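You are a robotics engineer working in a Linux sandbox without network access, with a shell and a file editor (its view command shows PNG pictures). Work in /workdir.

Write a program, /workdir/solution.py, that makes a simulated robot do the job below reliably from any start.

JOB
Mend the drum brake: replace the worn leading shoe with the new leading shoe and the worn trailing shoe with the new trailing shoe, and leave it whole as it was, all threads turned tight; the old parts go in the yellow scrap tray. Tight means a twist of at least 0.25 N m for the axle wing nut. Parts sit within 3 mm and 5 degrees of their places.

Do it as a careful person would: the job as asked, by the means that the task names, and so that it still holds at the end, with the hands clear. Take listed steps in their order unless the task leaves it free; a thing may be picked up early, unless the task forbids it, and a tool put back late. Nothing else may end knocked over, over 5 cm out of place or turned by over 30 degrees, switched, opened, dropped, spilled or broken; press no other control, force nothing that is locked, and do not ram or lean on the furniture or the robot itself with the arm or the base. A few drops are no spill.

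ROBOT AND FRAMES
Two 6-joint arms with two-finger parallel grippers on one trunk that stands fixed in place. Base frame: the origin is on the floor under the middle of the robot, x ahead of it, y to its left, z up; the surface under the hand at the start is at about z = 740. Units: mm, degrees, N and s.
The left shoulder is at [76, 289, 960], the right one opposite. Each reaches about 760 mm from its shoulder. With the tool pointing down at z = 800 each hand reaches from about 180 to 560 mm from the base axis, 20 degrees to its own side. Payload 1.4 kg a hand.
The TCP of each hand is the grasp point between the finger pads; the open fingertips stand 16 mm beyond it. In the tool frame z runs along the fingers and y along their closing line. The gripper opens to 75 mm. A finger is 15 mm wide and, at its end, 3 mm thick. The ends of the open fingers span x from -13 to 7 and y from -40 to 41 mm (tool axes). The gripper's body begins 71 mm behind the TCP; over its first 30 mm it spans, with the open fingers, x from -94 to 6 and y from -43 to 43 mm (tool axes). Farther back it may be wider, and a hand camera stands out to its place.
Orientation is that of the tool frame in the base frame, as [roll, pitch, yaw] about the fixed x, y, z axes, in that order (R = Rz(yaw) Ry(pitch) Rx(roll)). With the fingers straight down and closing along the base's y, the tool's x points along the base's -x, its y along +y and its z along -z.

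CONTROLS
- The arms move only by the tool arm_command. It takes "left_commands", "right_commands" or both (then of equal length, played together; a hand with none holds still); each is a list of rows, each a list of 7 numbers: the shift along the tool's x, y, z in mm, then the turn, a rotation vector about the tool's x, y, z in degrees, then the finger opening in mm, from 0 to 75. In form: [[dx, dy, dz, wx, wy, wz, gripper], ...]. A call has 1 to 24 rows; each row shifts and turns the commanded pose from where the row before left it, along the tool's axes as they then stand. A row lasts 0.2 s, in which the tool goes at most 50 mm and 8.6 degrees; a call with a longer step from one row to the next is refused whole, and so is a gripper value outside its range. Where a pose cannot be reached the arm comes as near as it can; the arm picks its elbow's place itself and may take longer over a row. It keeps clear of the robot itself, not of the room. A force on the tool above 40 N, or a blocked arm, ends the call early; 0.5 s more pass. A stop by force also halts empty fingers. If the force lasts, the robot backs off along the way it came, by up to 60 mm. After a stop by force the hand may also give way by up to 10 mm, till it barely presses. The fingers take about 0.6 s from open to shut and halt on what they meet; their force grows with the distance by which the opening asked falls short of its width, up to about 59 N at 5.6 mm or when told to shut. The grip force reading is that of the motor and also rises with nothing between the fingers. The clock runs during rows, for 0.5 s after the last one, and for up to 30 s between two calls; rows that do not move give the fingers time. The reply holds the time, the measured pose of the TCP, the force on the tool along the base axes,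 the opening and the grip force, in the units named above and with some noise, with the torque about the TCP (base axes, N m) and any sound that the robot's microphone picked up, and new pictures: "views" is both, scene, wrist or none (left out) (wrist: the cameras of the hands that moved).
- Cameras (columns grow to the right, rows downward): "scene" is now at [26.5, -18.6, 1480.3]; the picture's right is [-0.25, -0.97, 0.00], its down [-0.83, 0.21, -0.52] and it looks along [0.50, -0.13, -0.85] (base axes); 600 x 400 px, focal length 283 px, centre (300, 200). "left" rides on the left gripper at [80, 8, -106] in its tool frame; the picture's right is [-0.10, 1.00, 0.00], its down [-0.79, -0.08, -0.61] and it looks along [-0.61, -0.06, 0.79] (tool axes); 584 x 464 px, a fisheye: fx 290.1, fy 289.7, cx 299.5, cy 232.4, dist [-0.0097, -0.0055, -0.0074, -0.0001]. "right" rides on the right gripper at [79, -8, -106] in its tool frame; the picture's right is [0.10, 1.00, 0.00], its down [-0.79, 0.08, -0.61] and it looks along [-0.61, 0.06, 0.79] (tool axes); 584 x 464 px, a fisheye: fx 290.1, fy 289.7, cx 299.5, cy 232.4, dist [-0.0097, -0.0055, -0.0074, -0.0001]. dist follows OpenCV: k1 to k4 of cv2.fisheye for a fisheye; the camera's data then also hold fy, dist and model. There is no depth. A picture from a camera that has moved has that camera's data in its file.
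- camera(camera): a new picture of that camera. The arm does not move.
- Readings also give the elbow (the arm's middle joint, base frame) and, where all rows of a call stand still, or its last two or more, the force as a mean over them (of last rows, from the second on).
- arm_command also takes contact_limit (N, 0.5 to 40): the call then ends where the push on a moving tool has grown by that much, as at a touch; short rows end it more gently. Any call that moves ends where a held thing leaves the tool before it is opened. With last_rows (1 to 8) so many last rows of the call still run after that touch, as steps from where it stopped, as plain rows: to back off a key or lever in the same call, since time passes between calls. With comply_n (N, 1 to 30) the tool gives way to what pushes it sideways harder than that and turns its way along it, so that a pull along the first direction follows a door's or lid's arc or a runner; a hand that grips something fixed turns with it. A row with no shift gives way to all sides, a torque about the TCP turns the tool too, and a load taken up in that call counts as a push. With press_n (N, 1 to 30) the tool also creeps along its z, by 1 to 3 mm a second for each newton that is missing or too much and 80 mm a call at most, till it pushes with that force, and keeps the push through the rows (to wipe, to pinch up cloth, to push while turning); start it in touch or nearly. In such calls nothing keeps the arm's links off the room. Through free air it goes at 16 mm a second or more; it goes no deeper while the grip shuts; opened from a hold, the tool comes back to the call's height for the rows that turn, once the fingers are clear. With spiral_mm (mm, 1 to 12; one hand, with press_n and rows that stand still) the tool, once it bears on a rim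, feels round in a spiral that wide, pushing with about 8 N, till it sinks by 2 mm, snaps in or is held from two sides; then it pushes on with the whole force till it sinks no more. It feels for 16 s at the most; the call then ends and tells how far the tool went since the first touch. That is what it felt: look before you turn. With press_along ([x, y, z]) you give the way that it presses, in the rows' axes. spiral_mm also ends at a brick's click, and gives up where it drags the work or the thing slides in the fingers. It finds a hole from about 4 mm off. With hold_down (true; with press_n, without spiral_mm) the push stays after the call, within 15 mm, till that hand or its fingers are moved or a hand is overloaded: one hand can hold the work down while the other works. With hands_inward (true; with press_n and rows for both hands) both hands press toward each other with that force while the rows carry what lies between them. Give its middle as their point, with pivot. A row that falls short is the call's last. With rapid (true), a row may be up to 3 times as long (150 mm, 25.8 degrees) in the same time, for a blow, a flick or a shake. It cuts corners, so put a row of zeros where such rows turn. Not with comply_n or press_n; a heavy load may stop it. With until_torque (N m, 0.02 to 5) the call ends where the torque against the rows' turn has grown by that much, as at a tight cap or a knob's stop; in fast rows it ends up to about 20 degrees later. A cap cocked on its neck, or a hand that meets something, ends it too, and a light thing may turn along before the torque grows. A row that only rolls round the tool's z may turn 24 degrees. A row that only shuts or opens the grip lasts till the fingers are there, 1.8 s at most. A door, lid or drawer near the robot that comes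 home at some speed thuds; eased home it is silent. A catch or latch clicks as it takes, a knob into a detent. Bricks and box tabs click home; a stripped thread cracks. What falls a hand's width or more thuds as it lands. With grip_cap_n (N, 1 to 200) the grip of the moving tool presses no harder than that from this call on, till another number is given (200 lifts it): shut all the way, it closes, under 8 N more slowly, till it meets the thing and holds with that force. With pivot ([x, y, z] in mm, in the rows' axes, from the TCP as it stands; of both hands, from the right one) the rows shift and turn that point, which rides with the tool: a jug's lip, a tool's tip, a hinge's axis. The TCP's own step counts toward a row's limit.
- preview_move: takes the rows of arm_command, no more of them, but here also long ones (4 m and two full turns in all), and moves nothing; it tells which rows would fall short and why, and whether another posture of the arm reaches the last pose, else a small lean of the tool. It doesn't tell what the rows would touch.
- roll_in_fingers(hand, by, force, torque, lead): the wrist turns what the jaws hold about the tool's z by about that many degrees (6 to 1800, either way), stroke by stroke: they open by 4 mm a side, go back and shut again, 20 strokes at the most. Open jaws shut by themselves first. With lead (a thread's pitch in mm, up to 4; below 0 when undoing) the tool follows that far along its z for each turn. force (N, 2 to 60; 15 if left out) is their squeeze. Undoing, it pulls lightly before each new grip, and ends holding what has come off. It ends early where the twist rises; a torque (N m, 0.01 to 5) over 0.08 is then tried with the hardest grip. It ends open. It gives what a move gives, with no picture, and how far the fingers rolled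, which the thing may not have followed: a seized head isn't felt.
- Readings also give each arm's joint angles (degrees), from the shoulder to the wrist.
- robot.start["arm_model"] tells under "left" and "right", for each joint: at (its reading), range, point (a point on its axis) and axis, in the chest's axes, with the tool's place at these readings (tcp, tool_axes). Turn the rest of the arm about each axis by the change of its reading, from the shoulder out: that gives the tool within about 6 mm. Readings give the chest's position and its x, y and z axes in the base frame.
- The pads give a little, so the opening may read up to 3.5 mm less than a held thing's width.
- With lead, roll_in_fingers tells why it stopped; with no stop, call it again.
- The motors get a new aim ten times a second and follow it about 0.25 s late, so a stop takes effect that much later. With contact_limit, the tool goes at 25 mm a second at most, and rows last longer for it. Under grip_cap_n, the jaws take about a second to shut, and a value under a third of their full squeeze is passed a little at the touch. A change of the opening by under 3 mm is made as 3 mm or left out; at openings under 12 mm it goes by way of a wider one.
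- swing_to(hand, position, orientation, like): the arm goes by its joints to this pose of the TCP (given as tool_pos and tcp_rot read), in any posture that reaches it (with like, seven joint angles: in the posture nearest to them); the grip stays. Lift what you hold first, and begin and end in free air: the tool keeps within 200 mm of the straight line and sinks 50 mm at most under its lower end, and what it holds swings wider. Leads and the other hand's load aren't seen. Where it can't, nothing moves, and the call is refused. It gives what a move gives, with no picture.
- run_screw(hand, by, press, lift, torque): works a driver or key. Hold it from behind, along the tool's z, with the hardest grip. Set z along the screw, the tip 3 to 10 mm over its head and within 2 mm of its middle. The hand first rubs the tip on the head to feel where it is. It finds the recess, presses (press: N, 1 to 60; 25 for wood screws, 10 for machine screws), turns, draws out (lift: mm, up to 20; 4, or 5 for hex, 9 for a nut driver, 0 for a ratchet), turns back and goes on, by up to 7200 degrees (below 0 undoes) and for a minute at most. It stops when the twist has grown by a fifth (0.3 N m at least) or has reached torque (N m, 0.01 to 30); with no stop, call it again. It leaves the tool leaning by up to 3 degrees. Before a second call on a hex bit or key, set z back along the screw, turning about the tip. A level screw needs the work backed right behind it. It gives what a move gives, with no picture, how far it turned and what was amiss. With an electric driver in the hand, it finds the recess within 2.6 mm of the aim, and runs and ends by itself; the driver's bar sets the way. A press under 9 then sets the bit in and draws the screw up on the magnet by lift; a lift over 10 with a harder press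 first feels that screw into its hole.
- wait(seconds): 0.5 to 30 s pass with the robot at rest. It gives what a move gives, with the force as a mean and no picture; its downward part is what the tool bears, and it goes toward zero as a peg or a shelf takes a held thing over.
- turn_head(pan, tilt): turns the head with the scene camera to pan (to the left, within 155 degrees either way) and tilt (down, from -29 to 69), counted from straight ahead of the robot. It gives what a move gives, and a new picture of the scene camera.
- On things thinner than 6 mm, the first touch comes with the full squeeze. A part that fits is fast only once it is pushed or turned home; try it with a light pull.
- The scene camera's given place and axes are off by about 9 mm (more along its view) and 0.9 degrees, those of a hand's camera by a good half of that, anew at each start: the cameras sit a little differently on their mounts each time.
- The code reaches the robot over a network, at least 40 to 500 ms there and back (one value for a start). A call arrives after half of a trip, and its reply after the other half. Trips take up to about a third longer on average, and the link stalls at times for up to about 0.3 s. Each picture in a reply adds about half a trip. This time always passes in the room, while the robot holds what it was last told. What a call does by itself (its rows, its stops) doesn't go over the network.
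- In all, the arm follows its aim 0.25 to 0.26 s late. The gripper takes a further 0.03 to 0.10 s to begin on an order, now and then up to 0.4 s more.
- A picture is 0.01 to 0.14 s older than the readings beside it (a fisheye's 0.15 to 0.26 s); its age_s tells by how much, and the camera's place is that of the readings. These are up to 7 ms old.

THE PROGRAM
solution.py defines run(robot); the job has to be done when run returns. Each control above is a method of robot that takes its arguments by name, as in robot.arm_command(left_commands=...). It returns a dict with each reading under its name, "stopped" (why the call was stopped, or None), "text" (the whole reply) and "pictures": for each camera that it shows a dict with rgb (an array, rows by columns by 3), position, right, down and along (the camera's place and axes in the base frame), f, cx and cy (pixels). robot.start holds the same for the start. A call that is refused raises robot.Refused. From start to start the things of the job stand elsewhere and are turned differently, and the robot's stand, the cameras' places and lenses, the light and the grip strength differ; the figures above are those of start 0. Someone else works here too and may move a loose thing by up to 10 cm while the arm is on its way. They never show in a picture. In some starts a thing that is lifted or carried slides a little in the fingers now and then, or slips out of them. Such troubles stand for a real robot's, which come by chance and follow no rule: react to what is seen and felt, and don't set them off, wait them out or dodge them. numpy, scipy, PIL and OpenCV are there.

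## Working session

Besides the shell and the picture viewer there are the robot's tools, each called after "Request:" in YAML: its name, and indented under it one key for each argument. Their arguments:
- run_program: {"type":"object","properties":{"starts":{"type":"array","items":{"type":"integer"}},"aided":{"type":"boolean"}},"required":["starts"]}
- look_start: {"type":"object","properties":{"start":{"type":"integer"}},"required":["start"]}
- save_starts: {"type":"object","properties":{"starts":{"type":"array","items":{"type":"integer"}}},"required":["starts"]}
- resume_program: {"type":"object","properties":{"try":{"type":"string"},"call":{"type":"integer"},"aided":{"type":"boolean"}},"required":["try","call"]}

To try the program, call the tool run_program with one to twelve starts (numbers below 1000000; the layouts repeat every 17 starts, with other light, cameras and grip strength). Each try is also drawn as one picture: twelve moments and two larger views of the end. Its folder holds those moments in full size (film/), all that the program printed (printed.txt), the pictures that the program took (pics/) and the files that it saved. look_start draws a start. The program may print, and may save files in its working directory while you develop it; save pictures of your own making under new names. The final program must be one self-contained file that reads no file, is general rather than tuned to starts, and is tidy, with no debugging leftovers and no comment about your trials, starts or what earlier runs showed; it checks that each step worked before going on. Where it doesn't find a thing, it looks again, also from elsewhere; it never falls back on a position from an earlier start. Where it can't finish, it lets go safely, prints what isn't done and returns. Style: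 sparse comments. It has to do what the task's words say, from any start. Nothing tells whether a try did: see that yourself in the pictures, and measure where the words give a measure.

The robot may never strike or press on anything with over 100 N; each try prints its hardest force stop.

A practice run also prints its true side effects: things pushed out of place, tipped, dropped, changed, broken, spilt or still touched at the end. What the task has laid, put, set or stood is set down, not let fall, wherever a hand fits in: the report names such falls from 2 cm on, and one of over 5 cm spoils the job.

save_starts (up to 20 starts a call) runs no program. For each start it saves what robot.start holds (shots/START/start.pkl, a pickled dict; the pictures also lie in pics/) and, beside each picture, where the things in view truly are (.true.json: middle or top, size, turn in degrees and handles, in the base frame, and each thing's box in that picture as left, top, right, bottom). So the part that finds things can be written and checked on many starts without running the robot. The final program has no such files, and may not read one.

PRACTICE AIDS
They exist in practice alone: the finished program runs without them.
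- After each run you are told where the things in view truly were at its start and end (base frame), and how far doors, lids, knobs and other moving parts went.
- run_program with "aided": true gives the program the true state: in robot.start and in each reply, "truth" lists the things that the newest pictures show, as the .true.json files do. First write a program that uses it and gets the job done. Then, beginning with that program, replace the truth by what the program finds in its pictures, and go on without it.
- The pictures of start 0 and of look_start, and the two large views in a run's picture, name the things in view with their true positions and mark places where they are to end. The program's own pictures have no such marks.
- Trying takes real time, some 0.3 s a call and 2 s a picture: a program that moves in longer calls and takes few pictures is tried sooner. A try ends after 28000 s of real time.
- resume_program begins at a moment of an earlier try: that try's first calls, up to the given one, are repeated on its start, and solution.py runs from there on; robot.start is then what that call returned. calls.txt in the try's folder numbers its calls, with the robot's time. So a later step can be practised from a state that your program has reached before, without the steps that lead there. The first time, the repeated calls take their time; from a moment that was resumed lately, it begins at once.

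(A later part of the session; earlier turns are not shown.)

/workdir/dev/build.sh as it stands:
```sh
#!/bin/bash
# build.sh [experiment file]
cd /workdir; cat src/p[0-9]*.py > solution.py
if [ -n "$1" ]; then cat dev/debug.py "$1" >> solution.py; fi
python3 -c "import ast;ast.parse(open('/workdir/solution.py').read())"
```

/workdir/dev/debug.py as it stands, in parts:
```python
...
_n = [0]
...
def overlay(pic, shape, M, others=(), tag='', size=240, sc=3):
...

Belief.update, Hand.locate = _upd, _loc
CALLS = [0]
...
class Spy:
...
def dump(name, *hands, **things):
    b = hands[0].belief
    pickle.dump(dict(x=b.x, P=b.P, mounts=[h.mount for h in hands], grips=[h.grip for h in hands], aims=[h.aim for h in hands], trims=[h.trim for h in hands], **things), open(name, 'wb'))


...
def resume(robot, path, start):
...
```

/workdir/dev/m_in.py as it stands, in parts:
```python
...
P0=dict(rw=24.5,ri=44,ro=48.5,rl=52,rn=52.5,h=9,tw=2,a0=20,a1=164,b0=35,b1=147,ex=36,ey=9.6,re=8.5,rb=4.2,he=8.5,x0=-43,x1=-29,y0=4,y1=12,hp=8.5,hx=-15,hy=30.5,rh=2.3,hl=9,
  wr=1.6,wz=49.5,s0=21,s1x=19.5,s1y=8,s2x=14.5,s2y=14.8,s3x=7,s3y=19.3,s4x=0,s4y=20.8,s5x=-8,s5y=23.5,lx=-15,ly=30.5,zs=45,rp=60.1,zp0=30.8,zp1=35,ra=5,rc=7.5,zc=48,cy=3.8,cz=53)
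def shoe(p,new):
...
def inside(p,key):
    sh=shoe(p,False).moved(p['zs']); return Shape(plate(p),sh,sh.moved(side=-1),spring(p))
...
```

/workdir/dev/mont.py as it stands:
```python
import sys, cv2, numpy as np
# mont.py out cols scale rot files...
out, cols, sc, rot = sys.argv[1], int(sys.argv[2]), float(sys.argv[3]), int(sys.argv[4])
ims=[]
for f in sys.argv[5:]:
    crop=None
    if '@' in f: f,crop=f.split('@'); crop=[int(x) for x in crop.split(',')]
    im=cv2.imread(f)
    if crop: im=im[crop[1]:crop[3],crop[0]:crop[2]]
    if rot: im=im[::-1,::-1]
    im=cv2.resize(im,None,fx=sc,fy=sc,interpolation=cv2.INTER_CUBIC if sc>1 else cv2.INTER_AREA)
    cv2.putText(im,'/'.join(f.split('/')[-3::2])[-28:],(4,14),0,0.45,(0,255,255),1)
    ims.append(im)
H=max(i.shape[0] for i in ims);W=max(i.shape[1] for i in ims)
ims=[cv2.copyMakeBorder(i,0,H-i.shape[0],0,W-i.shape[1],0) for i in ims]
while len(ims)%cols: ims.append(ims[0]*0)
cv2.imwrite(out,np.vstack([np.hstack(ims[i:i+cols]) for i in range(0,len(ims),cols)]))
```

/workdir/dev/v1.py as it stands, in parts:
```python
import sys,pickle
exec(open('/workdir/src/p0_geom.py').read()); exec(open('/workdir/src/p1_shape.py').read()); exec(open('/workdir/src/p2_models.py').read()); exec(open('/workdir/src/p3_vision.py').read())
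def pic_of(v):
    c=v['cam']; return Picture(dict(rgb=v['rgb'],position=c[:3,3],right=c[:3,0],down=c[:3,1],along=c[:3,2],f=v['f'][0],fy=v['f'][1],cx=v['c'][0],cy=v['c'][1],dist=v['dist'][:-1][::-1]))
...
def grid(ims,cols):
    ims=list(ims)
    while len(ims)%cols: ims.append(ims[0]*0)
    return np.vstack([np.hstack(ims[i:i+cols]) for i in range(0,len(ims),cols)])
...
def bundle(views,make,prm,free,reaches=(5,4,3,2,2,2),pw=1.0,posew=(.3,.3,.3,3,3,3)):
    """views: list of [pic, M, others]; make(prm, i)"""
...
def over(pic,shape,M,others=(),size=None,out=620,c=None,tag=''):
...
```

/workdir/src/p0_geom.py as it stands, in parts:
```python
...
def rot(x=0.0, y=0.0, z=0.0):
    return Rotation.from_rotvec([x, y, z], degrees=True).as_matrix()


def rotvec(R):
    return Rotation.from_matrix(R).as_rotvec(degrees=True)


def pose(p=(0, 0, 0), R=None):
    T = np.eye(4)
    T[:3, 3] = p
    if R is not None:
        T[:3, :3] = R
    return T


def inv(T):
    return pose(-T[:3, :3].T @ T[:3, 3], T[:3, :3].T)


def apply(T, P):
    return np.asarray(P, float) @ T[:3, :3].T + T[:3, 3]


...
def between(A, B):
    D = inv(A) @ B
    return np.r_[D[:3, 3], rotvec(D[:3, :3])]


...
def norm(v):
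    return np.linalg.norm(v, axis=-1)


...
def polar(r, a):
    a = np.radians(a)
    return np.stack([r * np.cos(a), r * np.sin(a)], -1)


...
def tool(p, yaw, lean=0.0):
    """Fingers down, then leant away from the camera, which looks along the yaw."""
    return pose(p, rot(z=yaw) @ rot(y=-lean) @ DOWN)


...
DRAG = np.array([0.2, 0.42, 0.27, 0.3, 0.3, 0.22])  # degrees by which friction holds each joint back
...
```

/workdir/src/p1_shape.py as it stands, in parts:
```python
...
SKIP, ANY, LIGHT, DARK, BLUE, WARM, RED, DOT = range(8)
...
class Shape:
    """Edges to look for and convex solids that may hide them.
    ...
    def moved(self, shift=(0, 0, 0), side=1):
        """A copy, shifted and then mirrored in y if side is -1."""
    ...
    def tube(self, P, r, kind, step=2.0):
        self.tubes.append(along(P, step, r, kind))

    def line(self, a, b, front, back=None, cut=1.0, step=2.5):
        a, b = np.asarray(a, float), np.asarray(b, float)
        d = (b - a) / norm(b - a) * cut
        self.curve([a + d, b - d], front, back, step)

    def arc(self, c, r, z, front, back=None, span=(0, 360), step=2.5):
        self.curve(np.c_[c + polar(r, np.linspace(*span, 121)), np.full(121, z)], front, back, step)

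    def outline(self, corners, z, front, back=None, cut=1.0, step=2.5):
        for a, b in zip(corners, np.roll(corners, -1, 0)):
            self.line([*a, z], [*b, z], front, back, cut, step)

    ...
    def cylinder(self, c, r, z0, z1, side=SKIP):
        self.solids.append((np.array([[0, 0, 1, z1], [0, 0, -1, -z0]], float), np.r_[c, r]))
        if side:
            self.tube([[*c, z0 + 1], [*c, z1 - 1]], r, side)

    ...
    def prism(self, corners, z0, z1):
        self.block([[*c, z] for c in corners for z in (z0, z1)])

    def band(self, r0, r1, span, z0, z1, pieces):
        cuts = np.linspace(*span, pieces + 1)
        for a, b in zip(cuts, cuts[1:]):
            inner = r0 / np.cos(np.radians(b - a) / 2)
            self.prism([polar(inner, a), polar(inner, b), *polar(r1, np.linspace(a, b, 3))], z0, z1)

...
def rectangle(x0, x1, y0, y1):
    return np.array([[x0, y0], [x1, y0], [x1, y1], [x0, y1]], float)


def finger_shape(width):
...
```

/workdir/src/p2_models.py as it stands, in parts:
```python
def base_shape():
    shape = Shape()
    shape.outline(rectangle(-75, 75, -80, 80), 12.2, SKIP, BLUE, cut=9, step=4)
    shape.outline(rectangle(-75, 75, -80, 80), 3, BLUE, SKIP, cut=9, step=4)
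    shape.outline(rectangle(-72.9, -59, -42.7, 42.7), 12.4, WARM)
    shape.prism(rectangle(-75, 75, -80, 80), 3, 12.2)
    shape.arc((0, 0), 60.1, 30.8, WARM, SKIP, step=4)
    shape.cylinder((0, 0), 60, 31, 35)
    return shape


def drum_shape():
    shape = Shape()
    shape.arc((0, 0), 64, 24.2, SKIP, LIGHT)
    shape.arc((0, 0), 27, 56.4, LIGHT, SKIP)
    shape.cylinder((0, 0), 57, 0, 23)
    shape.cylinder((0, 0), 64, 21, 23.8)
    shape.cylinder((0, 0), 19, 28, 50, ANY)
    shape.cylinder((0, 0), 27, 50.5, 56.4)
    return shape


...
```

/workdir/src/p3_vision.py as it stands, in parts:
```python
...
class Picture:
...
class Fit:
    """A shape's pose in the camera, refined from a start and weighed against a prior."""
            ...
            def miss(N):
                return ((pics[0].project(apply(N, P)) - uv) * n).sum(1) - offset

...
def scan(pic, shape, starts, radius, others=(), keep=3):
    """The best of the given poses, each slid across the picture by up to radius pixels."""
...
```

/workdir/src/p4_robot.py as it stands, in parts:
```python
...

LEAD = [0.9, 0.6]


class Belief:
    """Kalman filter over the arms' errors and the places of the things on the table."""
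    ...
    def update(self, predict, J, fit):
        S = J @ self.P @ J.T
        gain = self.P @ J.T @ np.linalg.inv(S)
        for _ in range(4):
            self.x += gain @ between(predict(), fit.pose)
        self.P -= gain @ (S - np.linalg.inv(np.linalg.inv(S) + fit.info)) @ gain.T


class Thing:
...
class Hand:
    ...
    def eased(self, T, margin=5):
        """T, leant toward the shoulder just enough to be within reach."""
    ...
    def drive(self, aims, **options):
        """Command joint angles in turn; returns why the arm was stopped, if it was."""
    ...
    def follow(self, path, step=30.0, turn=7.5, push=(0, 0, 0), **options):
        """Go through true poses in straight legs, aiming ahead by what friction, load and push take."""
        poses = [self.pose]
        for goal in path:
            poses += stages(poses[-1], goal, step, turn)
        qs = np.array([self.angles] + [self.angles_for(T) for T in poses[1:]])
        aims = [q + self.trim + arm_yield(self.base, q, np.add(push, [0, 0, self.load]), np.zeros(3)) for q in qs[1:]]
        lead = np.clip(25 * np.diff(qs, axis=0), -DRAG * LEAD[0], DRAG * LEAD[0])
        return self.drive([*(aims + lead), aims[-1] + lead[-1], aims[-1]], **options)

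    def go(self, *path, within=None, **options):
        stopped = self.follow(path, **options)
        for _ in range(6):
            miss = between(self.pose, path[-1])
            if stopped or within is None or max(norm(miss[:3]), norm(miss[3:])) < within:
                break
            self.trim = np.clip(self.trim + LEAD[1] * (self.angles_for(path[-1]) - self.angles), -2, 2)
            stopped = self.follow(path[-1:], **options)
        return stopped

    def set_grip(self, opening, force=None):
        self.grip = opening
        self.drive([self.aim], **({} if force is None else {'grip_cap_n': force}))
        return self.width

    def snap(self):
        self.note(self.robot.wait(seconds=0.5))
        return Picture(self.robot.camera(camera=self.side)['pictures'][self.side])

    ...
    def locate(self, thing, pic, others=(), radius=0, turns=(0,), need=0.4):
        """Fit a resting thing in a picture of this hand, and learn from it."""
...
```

```bash
cd /workdir; python3 dev/mont.py /tmp/a.png 3 0.9 1 runs/005_start1/pics/0{32,35,39,42,46,49,53,57,60}_left.png
```

```text
(no output)
```

View /tmp/a.png

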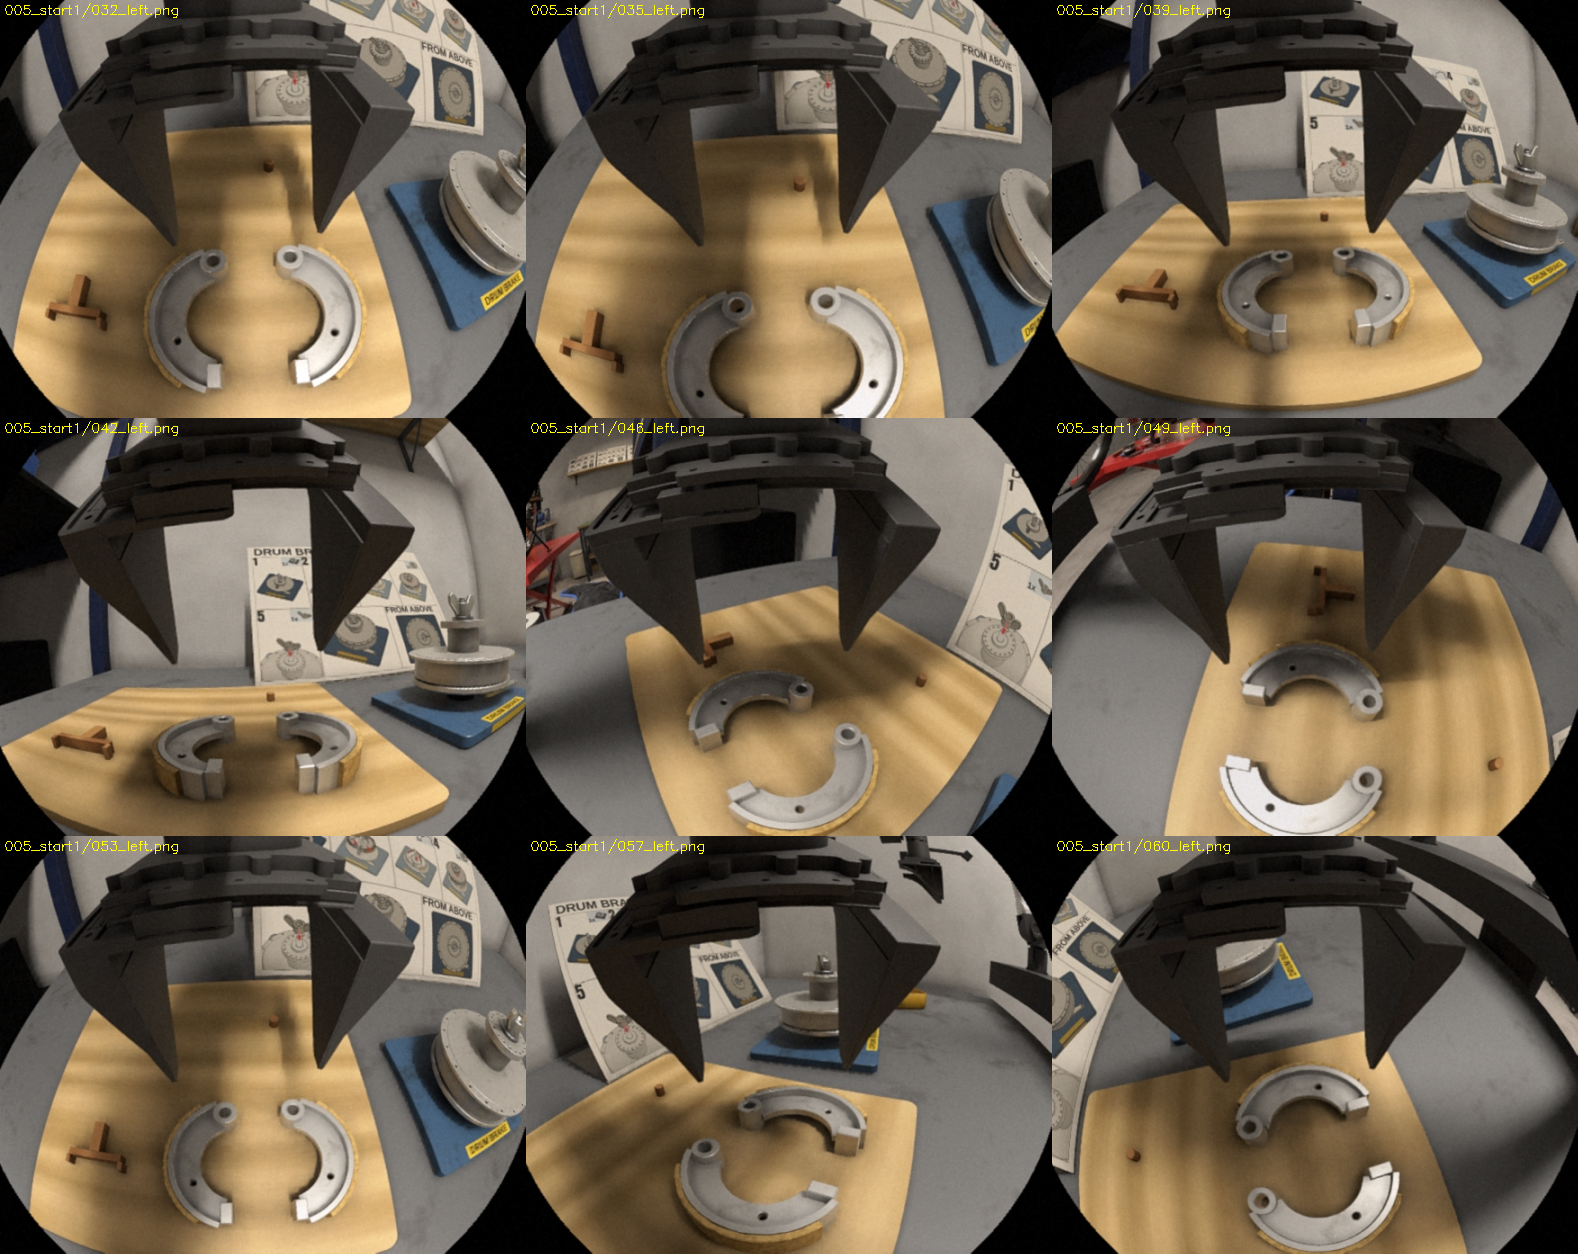

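```bash
cd /workdir; cat > dev/m_new.py <<'E'
__name__='x'
exec(open('/workdir/dev/m_in.py').read())
import json
def load(path):
    d=json.load(open(path.replace('.png','.json'))); d['rgb']=cv2.imread(path)[...,::-1].copy(); return Picture(d)
print(json.load(open('/workdir/runs/005_start1/pics/032_left.json')))
print([ (t['name'],t['centre'],t['yaw']) for t in json.load(open('/workdir/shots/1/pics/000_scene.true.json'))] if 0 else '')
E
python3 dev/m_new.py; ls shots/1 shots/1/pics; cat shots/1/pics/*scene.true.json | head -c 1500
```

```text
{'position': [430.3, 247.7, 919.9], 'right': [0.092, 0.9958, 0.0078], 'down': [0.7871, -0.0775, 0.612], 'along': [0.61, -0.0501, -0.7909], 'f': 290.1, 'cx': 299.5, 'cy': 232.4, 'fy': 289.7, 'dist': [-0.0097, -0.0055, -0.0074, -0.0001], 'model': 'fisheye', 'age_s': 0.228}

shots/1:
pics
start.pkl

shots/1/pics:
000_left.json
000_left.png
000_left.true.json
000_right.json
000_right.png
000_right.true.json
000_scene.json
000_scene.png
000_scene.true.json
{"time_s": 0.0, "things": [{"name": "brake back plate", "centre": [521.0, 19.0, 798.0], "size": [160.0, 150.0, 116.0], "yaw": -84.0, "tilt": 0, "foot_top_z": [740.0, 856.0], "box": [274, 171, 325, 214]}, {"name": "new leading shoe", "centre": [475.0, 196.0, 758.0], "size": [51.0, 91.0, 18.0], "yaw": -90.0, "tilt": 0, "foot_top_z": [749.0, 767.0], "box": [233, 201, 251, 215]}, {"name": "new trailing shoe", "centre": [475.0, 278.0, 758.0], "size": [51.0, 91.0, 18.0], "yaw": 90.0, "tilt": 180, "foot_top_z": [749.0, 767.0], "box": [208, 194, 220, 214]}, {"name": "brake drum", "centre": [521.0, 19.0, 807.0], "size": [128.0, 128.0, 60.0], "yaw": -84.0, "tilt": 0, "foot_top_z": [777.0, 837.0], "box": [278, 167, 319, 202]}, {"name": "axle wing nut", "centre": [521.0, 19.0, 849.0], "size": [48.0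, 19.0, 24.0], "yaw": -84.0, "tilt": 0, "foot_top_z": [837.0, 861.0], "box": [290, 170, 306, 178]}, {"name": "tray", "top": [480.0, -281.0, 744.0], "size": [194.0, 154.0], "yaw": -68.0}, {"name": "yellow scrap tray", "centre": [480.0, -281.0, 757.0], "size": [200.0, 160.0, 35.0], "yaw": -68.0, "tilt": 0, "foot_top_z": [740.0, 775.0], "box": [356, 174, 433, 234]}, {"name": "brake parts board", "centre": [545.0, 292.0, 749.0], "size": [300.0, 300.0, 19.0], "yaw": -90.0, "tilt": 0, "foot_top_z": [740.0, 759.0], "box": [161, 152, 266, 226]}]}
```

```bash
cd /workdir; cat > dev/m_new.py <<'E'
__name__='x'
exec(open('/workdir/dev/m_in.py').read())
import json
def load(path):
    d=json.load(open(path.replace('.png','.json'))); d['rgb']=cv2.imread(path)[...,::-1].copy(); return Picture(d)
p=pickle.load(open('/workdir/dev/keep/inside.pkl','rb'))[0]; p['hx'],p['hy']=-15.6,31; p['rn']=52
def both(p,key):
    s=shoe(p,True); return Shape(s.moved([0,15,0]),s.moved([0,15,0],-1))
W=pose([476,237,758]); views=[]
for k in (32,35,39,42,46,49,53,57,60):
    pic=load('/workdir/runs/005_start1/pics/%03d_left.png'%k); M=inv(pic.place)@W; sh=both(p,0)
    st=scan(pic,sh,[pose(M[:3,3]*d,M[:3,:3]@rot(z=a)) for d in(.94,.97,1,1.03,1.06) for a in(-6,-3,0,3,6)],40)
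    f=max((Fit([pic],sh,S,S,np.diag([100,100,100,25,25,25])) for S in st),key=lambda f:f.support); print(k,f.support)
    views.append([pic,f.pose,[],0])
def both2(p,key):
    s=shoe(p,True); return Shape(s.moved([0,p['gap'],0]),s.moved([0,p['gap'],0],-1))
p['gap']=15
free='gap rw ri rn tw a0 a1 b0 b1 ex ey re rb he x0 x1 y0 y1 hp hx hy rh hl h'.split()
p=bundle(views,both2,p,free,(3,3,2,2,2,2),pw=2)
cv2.imwrite('/tmp/a.png',grid([over(views[i][0],both2(p,0),views[i][1],out=800) for i in(0,2,4,7)],2))
pickle.dump((p,[v[1] for v in views]),open('/workdir/dev/keep/new.pkl','wb'))
E
python3 dev/m_new.py
```

```text
32 0.7625418060200669
35 0.8016701461377871
39 0.8017391304347826
42 0.8
46 0.739961759082218
49 0.7263779527559056
53 0.8097560975609757
57 0.7903525046382189
60 0.7775735294117647
support [0.83 0.83 0.84 0.85 0.79 0.78 0.83 0.83 0.83]
gap=15.07, rw=23.69, ri=43.82, rn=51.63, tw=2.34, a0=19.94, a1=164.22, b0=33.97, b1=148.10, ex=35.98, ey=9.40, re=8.58, rb=4.07, he=8.42, x0=-42.79, x1=-28.93, y0=4.32, y1=11.69, hp=8.69, hx=-15.18, hy=30.79, rh=2.01, hl=7.81, h=8.65
```

View /tmp/a.png

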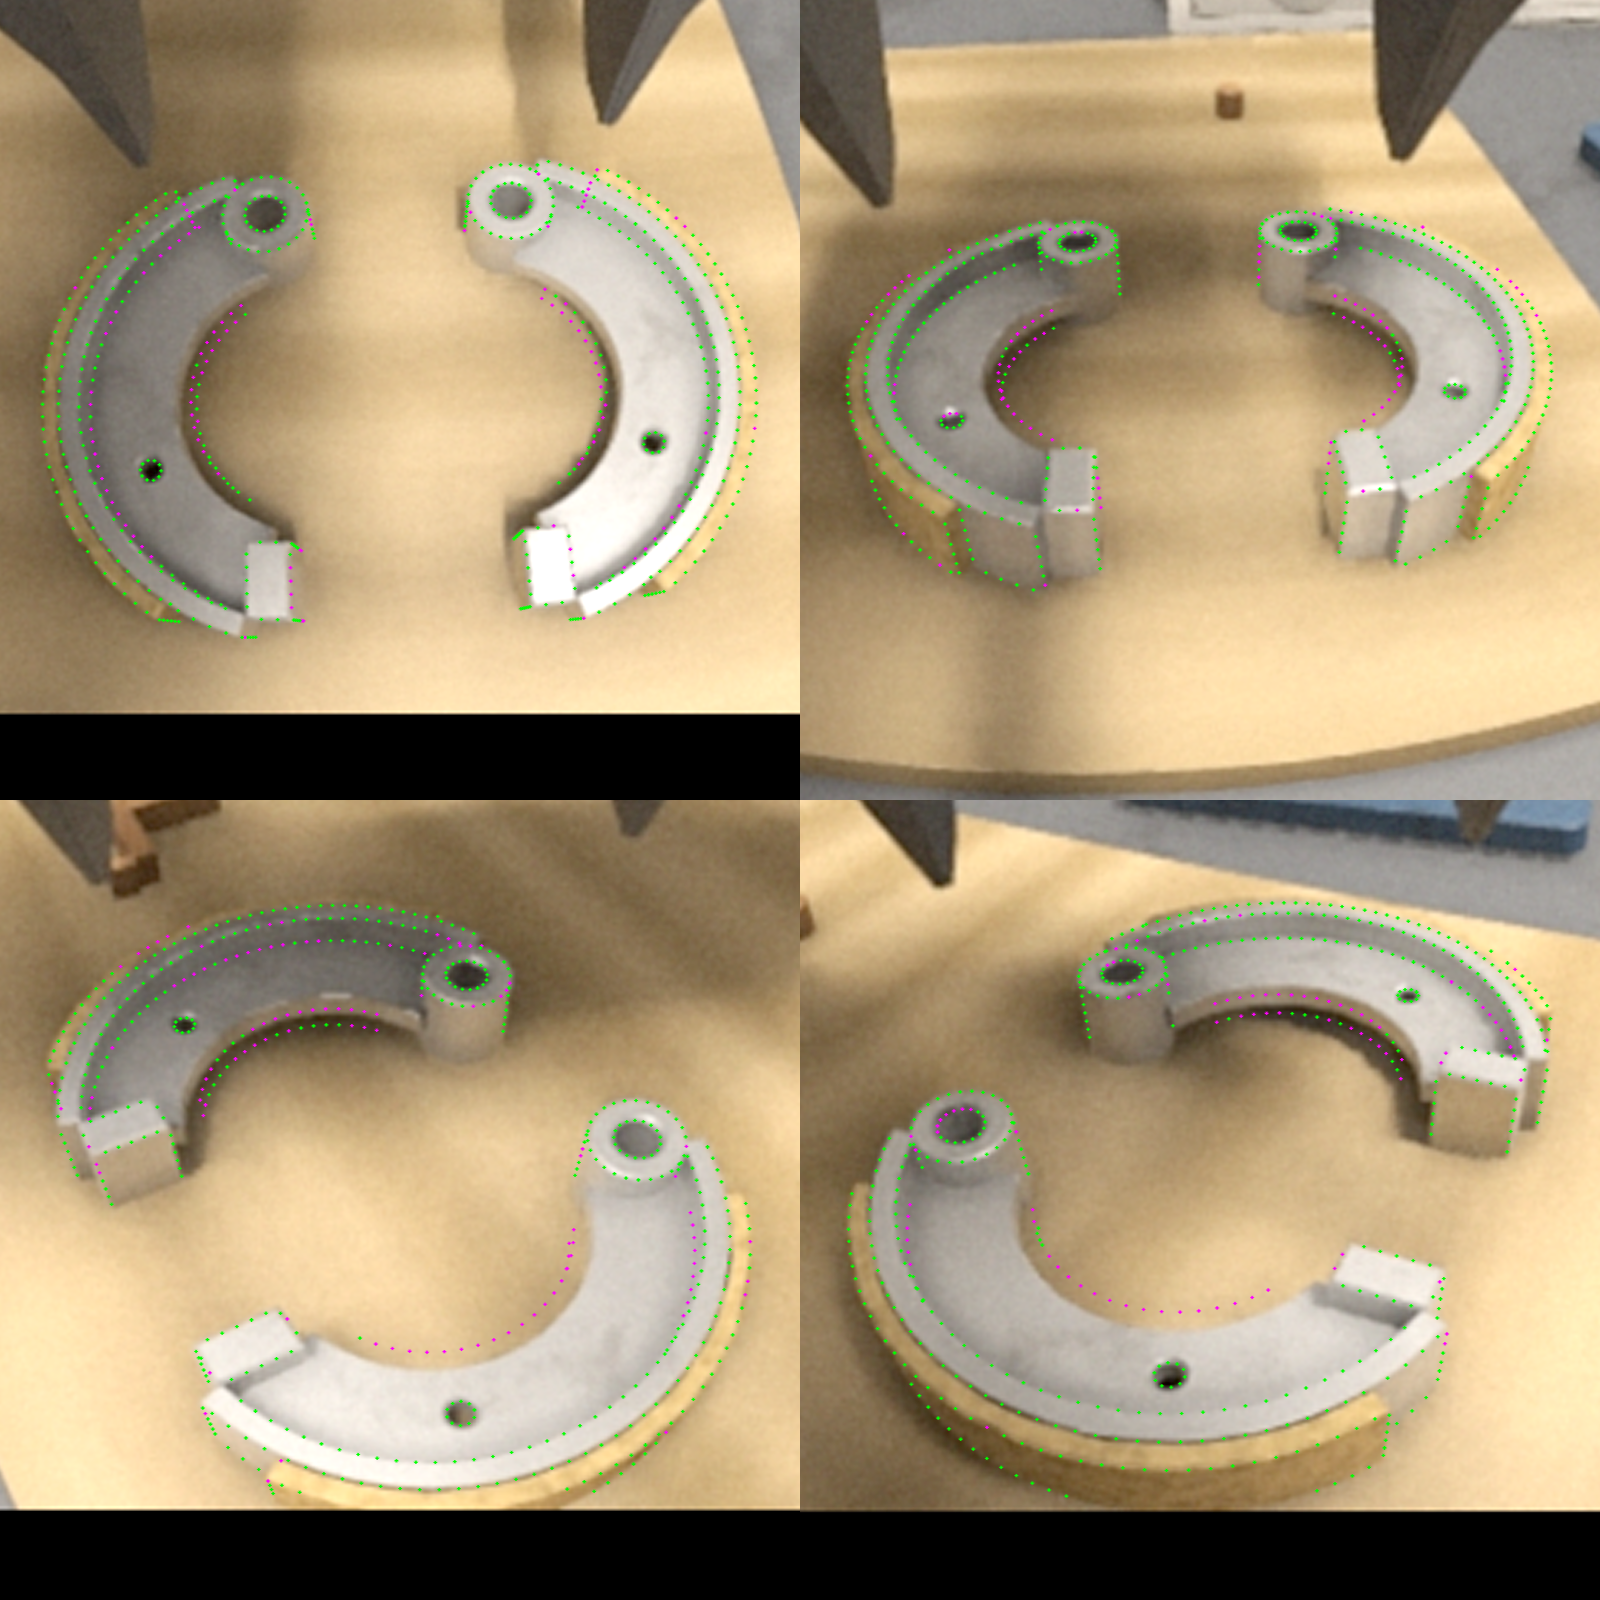

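```bash
cd /workdir; sed -i "s/p\['rn'\]=52$/p['rn']=53.3; p['rw']=26; p['tw']=2.2/" dev/m_new.py; python3 dev/m_new.py | tail -2; cat > /tmp/t.py <<'E'
__name__='x'
exec(open('/workdir/dev/m_in.py').read())
p,Ms=pickle.load(open('/workdir/dev/keep/inside.pkl','rb'))
V=pickle.load(open('/workdir/runs/011_start8/views.pkl','rb')); mount=pickle.load(open('/workdir/runs/010_start8/s343.pkl','rb'))['mounts'][0]
views=[[pic_of(v),M,[(finger_shape(75),inv(mount))],0] for v,M in zip(V,Ms)]
p.update(rw=26,tw=2.1,y0=4.1,y1=12,hx=-15.2,hy=30.8,rh=2.2,zs=45)
free=[k for k in P0 if k not in('rn','s1y','s2y','s3x','s4x','s5x','h','rh','hx','hy','cy','cz')]
p=bundle(views,inside,p,free,(2,2,2,2,2),pw=3)
cv2.imwrite('/tmp/b.png',grid([over(views[i][0],inside(p,0),views[i][1],views[i][2],290*125/norm(apply(views[i][1],[0,0,45])),800,[0,0,45]) for i in(3,5)],2))
a=cv2.imread('/tmp/a.png'); cv2.imwrite('/tmp/a.png',np.vstack([a[800:],cv2.imread('/tmp/b.png')]))
E
python3 /tmp/t.py
```

```text
support [0.85 0.83 0.87 0.87 0.84 0.86 0.86 0.84 0.87]
gap=15.16, rw=26.67, ri=43.82, rn=52.26, tw=2.35, a0=20.01(0.10), a1=164.27, b0=34.30, b1=148.04, ex=35.96, ey=9.34, re=8.58, rb=4.07, he=8.50, x0=-42.87, x1=-28.94, y0=4.26, y1=11.74, hp=8.65, hx=-15.20, hy=30.76, rh=2.01, hl=6.15(0.12), h=8.70Traceback (most recent call last):
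  File "/tmp/t.py", line 8, in <module>
    p=bundle(views,inside,p,free,(2,2,2,2,2),pw=3)
  File "<string>", line 49, in bundle
  File "<string>", line 46, in mk
  File "<string>", line 32, in inside
  File "<string>", line 32, in moved
  File "<string>", line 32, in <genexpr>
ValueError: operands could not be broadcast together with shapes (42,8) (6,) 
```

View /tmp/a.png

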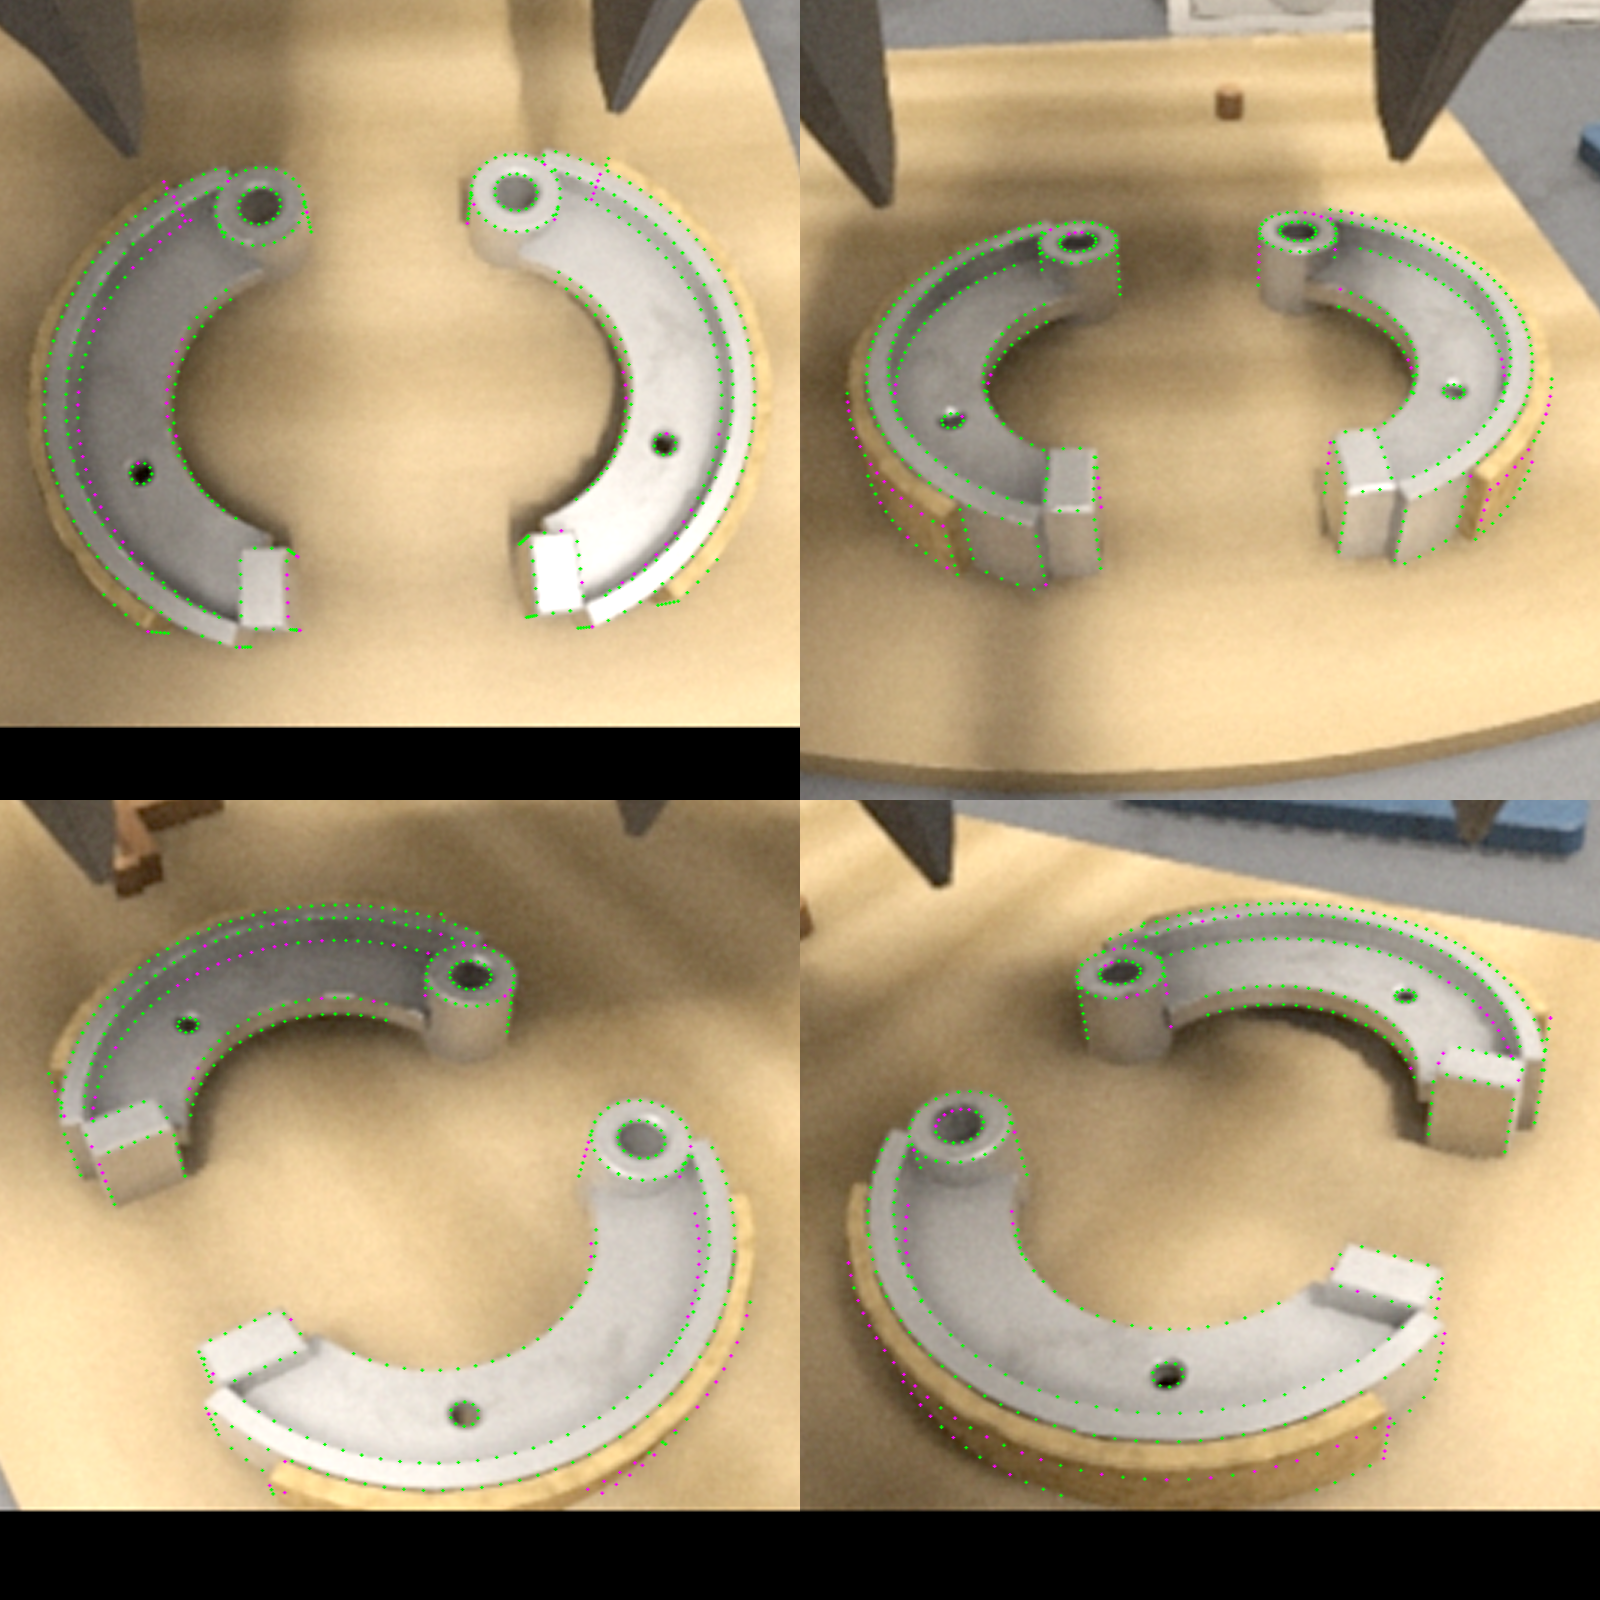

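```bash
cd /workdir; python3 - <<'E'
s=open('src/p2_models.py').read()
s=s.replace('def base_shape():','''# The brake's frame lies on the table under the axle, with the label toward -x.
PLATE, SHOE_Z, WEB, WIRE = 36.0, 45.0, 47.4, 49.6
EYE, HOLE = np.array([36.0, 9.45]), np.array([-15.3, 30.8])
LOOP = np.array([[21.3, 0], [19.8, 8], [15.9, 14.8], [7, 20.5], [0, 21.8], [-8, 24.5], HOLE])


def base_shape():''')
s=s.replace('''def drum_shape():''','''def plate_shape():
    shape = base_shape()
    shape.arc((0, 0), 60.1, 35.8, ANY, LIGHT, step=4)
    shape.cylinder((0, 0), 5, 50, 95, ANY)
    shape.cylinder((0, 0), 5, 95, 116)
    return shape


def shoe_shape(side, new):
    """A shoe about the axle, eye toward +x, on the left for side 1."""
    shape, dark = Shape(), ANY if new else DARK
    shape.arc((0, 0), 43.9, 8.8, ANY, span=(22, 161))
    shape.arc((0, 0), 43.9, 2.4, SKIP, ANY, span=(32, 158))
    shape.arc((0, 0), 26.7, 2.4, ANY, span=(32, 152))
    shape.arc((0, 0), 26.7, -2.4, SKIP, ANY, span=(32, 152))
    shape.arc((0, 0), 48, 8.8, BLUE if new else ANY, span=(34, 148))
    for span in ((21, 33), (149, 163)):
        shape.arc((0, 0), 48, 8.8, ANY, dark, span=span)
        shape.arc((0, 0), 48, -8.8, dark, SKIP, span=span)
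    shape.arc((0, 0), 51.8, 7.9, ANY, span=(35, 147))
    shape.arc((0, 0), 51.8, -7.9, dark, SKIP, span=(35, 147))
    for r, a in ((51.8, 34), (51.8, 148), (48, 20), (48, 164), (48, 148)):
        shape.line([*polar(r, a), -8], [*polar(r, a), 8], ANY)
    shape.arc(EYE, 8.5, 8.6, ANY, step=2)
    shape.arc(EYE, 4.05, 8.6, ANY, step=1.5)
    shape.cylinder(EYE, 8.5, -8.6, 8.6, ANY)
    shape.arc(HOLE, 2.05, 2.4, DARK, step=1.2)
    pad = rectangle(-42.9, -29, 4.2, 11.8)
    shape.outline(pad, 8.7, ANY, step=2)
    shape.prism(pad, -8.7, 8.7)
    for corner in pad[:2]:
        shape.line([*corner, -8.7], [*corner, 8.7], ANY)
    shape.band(43.9, 48, (20, 164), -8.8, 8.8, 10)
    shape.band(47, 51.8, (34, 148), -7.9, 7.9, 8)
    shape.band(26.7, 45, (20, 164), -2.4, 2.4, 6)
    return shape.moved(side=side)


def spring_shape():
    shape = Shape()
    loop = np.vstack([LOOP[:0:-1] * [1, -1], LOOP])
    shape.tube(np.c_[loop, np.zeros(len(loop))], 1.7, RED)
    for end in loop[[0, -1]]:
        shape.tube([[*end, -8.5], [*end, -1]], 1.6, RED, 1)
    return shape


def drum_shape():''')
open('src/p2_models.py','w').write(s)
s=open('src/p4_robot.py').read()
s=s.replace("LEAD = [0.9, 0.6]\n\n\n","")
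s=s.replace("-DRAG * LEAD[0], DRAG * LEAD[0])","-0.7 * DRAG, 0.7 * DRAG)").replace("LEAD[1] *","0.35 *")
s=s.replace("return self.drive([*(aims + lead), aims[-1] + lead[-1], aims[-1]], **options)","""quiver = aims[-1] + np.outer([1, -1, 0], [0.02, 0, 0, 0, 0, 0])
        return self.drive([*(aims + lead), *quiver], **options)""")
s=s.replace("max(norm(miss[:3]), norm(miss[3:])) < within","norm(miss * [1, 1, 0.5, 0.5, 0.5, 0.5]) < within")
s+='''
    def inspect(self, pic, sigma=(2, 2, 2, 5, 5, 5), radius=0):
        """Fit the held thing in a picture of this hand."""
        prior, others = inv(self.mount) @ self.in_hand, [(finger_shape(self.width), inv(self.mount))]
        starts = [prior] + (scan(pic, self.held.shape, [prior], radius, others) if radius else [])
        fit = max((Fit([pic], self.held.shape, M, prior, np.diag(np.square(sigma)), others) for M in starts),
                  key=lambda f: f.support)
        if fit.support > 0.45:
            self.in_hand = self.mount @ fit.pose
        return fit.support
'''
open('src/p4_robot.py','w').write(s)
s=open('dev/debug.py').read()
s=s.replace("Belief.update, Hand.locate = _upd, _loc","""_inspect = Hand.inspect


def _insp(self, pic, *a, **kw):
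    before = self.in_hand
    r = _inspect(self, pic, *a, **kw)
    _n[0] += 1
    T = self.pose @ self.in_hand
    tag = '%d %s held %s sup %.2f d %s' % (_n[0], self.side, self.held.name, r, between(before, self.in_hand))
    print('  see', tag, 'at', T[:3, 3], rotvec(T[:3, :3]), 'call', CALLS[0])
    im = overlay(pic, self.held.shape, inv(self.mount) @ self.in_hand, [(finger_shape(self.width), inv(self.mount))], tag)
    if im is not None:
        cv2.imwrite('ov%03d.jpg' % _n[0], im)
    return r


Belief.update, Hand.locate, Hand.inspect = _upd, _loc, _insp""")
s+='''

def tr(robot, *names):
    for n in names:
        t = [v for k, v in robot.truth.items() if n in k][0]
        print('    truth', t['name'], t['centre'], 'yaw', t['yaw'], 'tilt', t['tilt'], t['foot_top_z'])
'''
open('dev/debug.py','w').write(s)
E
cat > dev/x10.py <<'E'


def run(robot):
    robot = Spy(robot)
    B, L, R, brake = resume(robot, '/workdir/runs/011_start8/s388.pkl', 8)
    shoes = Shape(*[shoe_shape(s, False).moved([0, 0, SHOE_Z]) for s in (1, -1)])
    brake.shape = Shape(plate_shape(), shoes, spring_shape().moved([0, 0, WIRE]))
    def G(z, x=0, lean=20):
        return brake.pose @ tool([x, 0, z], 0, lean) @ pose([-6.1, 0, -16])
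    def rel(tag):
        print(tag, 'tip', apply(inv(brake.pose) @ L.pose, [6.1, 0, 16]), 'w', L.width, 'F', L.force, 'call', CALLS[0])
    L.grip = 60
    L.go(L.eased(G(135))); L.locate(brake, L.snap(), radius=10)
    L.go(G(70), within=1, step=10); L.locate(brake, L.snap()); rel('70')
    L.go(G(54), within=0.8, step=4); L.locate(brake, L.snap()); rel('54')
    L.set_grip(54)
    L.go(G(46), step=1.5); rel('46'); L.locate(brake, L.snap()); rel('46')
    L.follow([L.pose], push=(0, 0, -2)); rel('push')
    L.set_grip(0, 30); rel('grip'); L.locate(brake, L.snap()); rel('grip'); tr(robot, 'spring')
    spring = Thing(B, 'spring', spring_shape())
    L.held, L.in_hand = spring, inv(L.pose) @ brake.pose @ pose([0, 0, WIRE])
    dump('s%d.pkl' % CALLS[0], L, R, brake=brake.origin, in_hand=L.in_hand)
    for f in (0, 2, 4, 6, 9, 12, 16, 20):
        T = G(apply(inv(brake.pose) @ L.pose, [6.1, 0, 16])[2] + 1)
        stop = L.follow([T], push=(0, 0, f)); p = L.snap(); rel('pull %d' % f); tr(robot, 'spring', 'worn l', 'worn t')
        L.inspect(p)
        if stop or apply(inv(brake.pose) @ L.pose, [6.1, 0, 16])[2] > 58:
            break
    L.go(G(72), step=3); p = L.snap(); L.inspect(p); rel('up'); tr(robot, 'spring', 'worn l', 'worn t')
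    dump('s%d.pkl' % CALLS[0], L, R, brake=brake.origin, in_hand=L.in_hand)
E
dev/build.sh dev/x10.py
```

```text
(no output)
```

Request:
resume_program:
  try: "runs/011_start8"
  call: 388
  aided: true

```text
start 8: the program ran to its end; ended at 579 s after 38 calls; force stops 0; side effects: br spring is still touched; picture: runs/017_start8/film.png
truly, at the start (base frame, mm): brake back plate middle [485.0, 77.0, 798.0], turned -90.0 degrees; new leading shoe middle [381.0, 373.0, 755.0], turned -4.0 degrees; new trailing shoe middle [475.0, 328.0, 758.0], turned 90.0 degrees; brake drum middle [485.0, 77.0, 807.0], turned -90.0 degrees; axle wing nut middle [485.0, 77.0, 849.0], turned -90.0 degrees; tray top [435.0, -164.0, 744.0], turned -107.0 degrees; yellow scrap tray middle [435.0, -164.0, 757.0], turned -107.0 degrees; brake parts board middle [545.0, 342.0, 749.0], turned -90.0 degrees
truly, at the end (base frame, mm): brake back plate middle [485.0, 77.0, 798.0], turned -90.0 degrees; new leading shoe middle [381.0, 373.0, 755.0], turned -4.0 degrees; new trailing shoe middle [475.0, 328.0, 758.0], turned 90.0 degrees; red horseshoe spring middle [487.0, 78.0, 807.0], turned -90.0 degrees; brake drum middle [287.0, 119.0, 770.0], turned -91.0 degrees; axle wing nut middle [287.0, 119.0, 812.0], turned -57.0 degrees; worn leading shoe middle [484.0, 51.0, 785.0], turned -90.0 degrees; worn trailing shoe middle [485.0, 104.0, 785.0], turned 90.0 degrees; tray top [435.0, -164.0, 744.0], turned -107.0 degrees; yellow scrap tray middle [435.0, -164.0, 757.0], turned -107.0 degrees; brake parts board middle [545.0, 342.0, 749.0], turned -90.0 degrees; drum brake leaflet middle [825.0, 62.0, 873.0], turned -92.0 degrees
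[-0.6  0.2 -0.4] call 397
  see 3 left brake sup 0.76 n 897 inn [ 0.2 -0.6 -0.3 -0.1 -0.1 -0. ] at [491.5  74.5 739.9] 0.3 call 406
54 tip [-0.9  1.4 52.6] w 60.1 F [ 0.6 -0.4  0.1] call 406
46 tip [-0.4  0.3 48.9] w 54.1 F [-0.2  0.3  1. ] call 408
  see 4 left brake sup 0.78 n 889 inn [-0.2 -0.7  0.1 -0.  -0.  -0.1] at [491.5  74.5 739.9] 0.3 call 410
46 tip [-0.2  1.  48.8] w 54.1 F [-0.9  0.6 -0. ] call 410
push tip [-0.2  1.4 48.7] w 54.1 F [-0.2  0.3  1.1] call 411
grip tip [ 0.6  1.9 48.5] w 44.9 F [ 0.2 -0.3  1.7] call 412
  see 5 left brake sup 0.76 n 872 inn [-0.   1.3 -0.4  0.  -0.2 -0.1] at [491.5  74.5 739.9] 0.4 call 414
grip tip [ 0.8  0.3 49.3] w 44.9 F [-0.3 -0.1  1.7] call 414
    truth red horseshoe spring [487.0, 78.0, 785.0] yaw -90.0 tilt 0 [779.0, 791.0]
pull 0 tip [ 1.  -0.2 49.8] w 44.9 F [-0.2 -0.  -0.4] call 417
    truth red horseshoe spring [487.0, 78.0, 786.0] yaw -90.0 tilt 0 [780.0, 792.0]
    truth worn leading shoe [484.0, 51.0, 785.0] yaw -90.0 tilt 0 [776.0, 794.0]
    truth worn trailing shoe [484.0, 104.0, 785.0] yaw 89.0 tilt 180 [776.0, 794.0]
  see 6 left held spring sup 0.76 d [-1.5  0.3  0.9  0.3 -0.2  0.1] at [490.4  74.3 790.9] [ 0.4 -0.2  0.4] call 417
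pull 2 tip [ 3.  -0.8 56.7] w 44.9 F [-0.5  0.3 -0.2] call 420
    truth red horseshoe spring [489.0, 77.0, 793.0] yaw -90.0 tilt 1 [786.0, 799.0]
    truth worn leading shoe [484.0, 51.0, 785.0] yaw -90.0 tilt 0 [776.0, 794.0]
    truth worn trailing shoe [485.0, 104.0, 785.0] yaw 90.0 tilt 180 [776.0, 794.0]
  see 7 left held spring sup 0.70 d [-0.   0.1  0.   0.2  0.3  0.4] at [492.4  73.7 797.8] [ 0.3 -0.4  0.9] call 420
pull 4 tip [ 6.9 -3.1 69.1] w 44.9 F [ 0.9 -0.6 -0.7] call 423
    truth red horseshoe spring [494.0, 75.0, 805.0] yaw -90.0 tilt 2 [798.0, 812.0]
    truth worn leading shoe [484.0, 51.0, 785.0] yaw -90.0 tilt 0 [776.0, 794.0]
    truth worn trailing shoe [485.0, 104.0, 785.0] yaw 90.0 tilt 180 [776.0, 794.0]
  see 8 left held spring sup 0.66 d [-0.1 -0.  -0.4 -0.6  0.6 -0.8] at [496.2  71.4 809.8] [-0.9 -0.8  0.1] call 423
  see 9 left held spring sup 0.73 d [ 0.1  0.  -0.1 -0.1 -0.2 -0.1] at [490.1  75.3 812.4] [ 0.1  0.9 -0. ] call 426
up tip [ 0.6  0.8 71.7] w 44.9 F [-0.5  0.6 -0.3] call 426
    truth red horseshoe spring [487.0, 78.0, 807.0] yaw -90.0 tilt 0 [802.0, 813.0]
    truth worn leading shoe [484.0, 51.0, 785.0] yaw -90.0 tilt 0 [776.0, 794.0]
    truth worn trailing shoe [485.0, 104.0, 785.0] yaw 90.0 tilt 180 [776.0, 794.0]
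```

```bash
cd /workdir; head -5 runs/017*/printed.txt; ls runs/017*/; python3 dev/mont.py /tmp/a.png 3 0.8 0 runs/017*/ov00{2,3,5,6,7,9}.jpg
```

```text
  see 1 left brake sup 0.87 n 874 inn [-3.2  5.3  2.4  0.6 -0.1 -0.1] at [491.4  74.5 739.9] 0.3 call 392
  see 2 left brake sup 0.78 n 944 inn [ 1.5 -0.6 -0.7 -0.1 -0.2  0. ] at [491.5  74.5 739.9] 0.3 call 397
70 tip [-1.   0.4 71.2] w 60.1 F [-0.6  0.2 -0.4] call 397
  see 3 left brake sup 0.76 n 897 inn [ 0.2 -0.6 -0.3 -0.1 -0.1 -0. ] at [491.5  74.5 739.9] 0.3 call 406
54 tip [-0.9  1.4 52.6] w 60.1 F [ 0.6 -0.4  0.1] call 406
calls.txt
film
film.png
log.pkl
ov001.jpg
ov002.jpg
ov003.jpg
ov004.jpg
ov005.jpg
ov006.jpg
ov007.jpg
ov008.jpg
ov009.jpg
pics
printed.txt
s414.pkl
s426.pkl
solution.py
```

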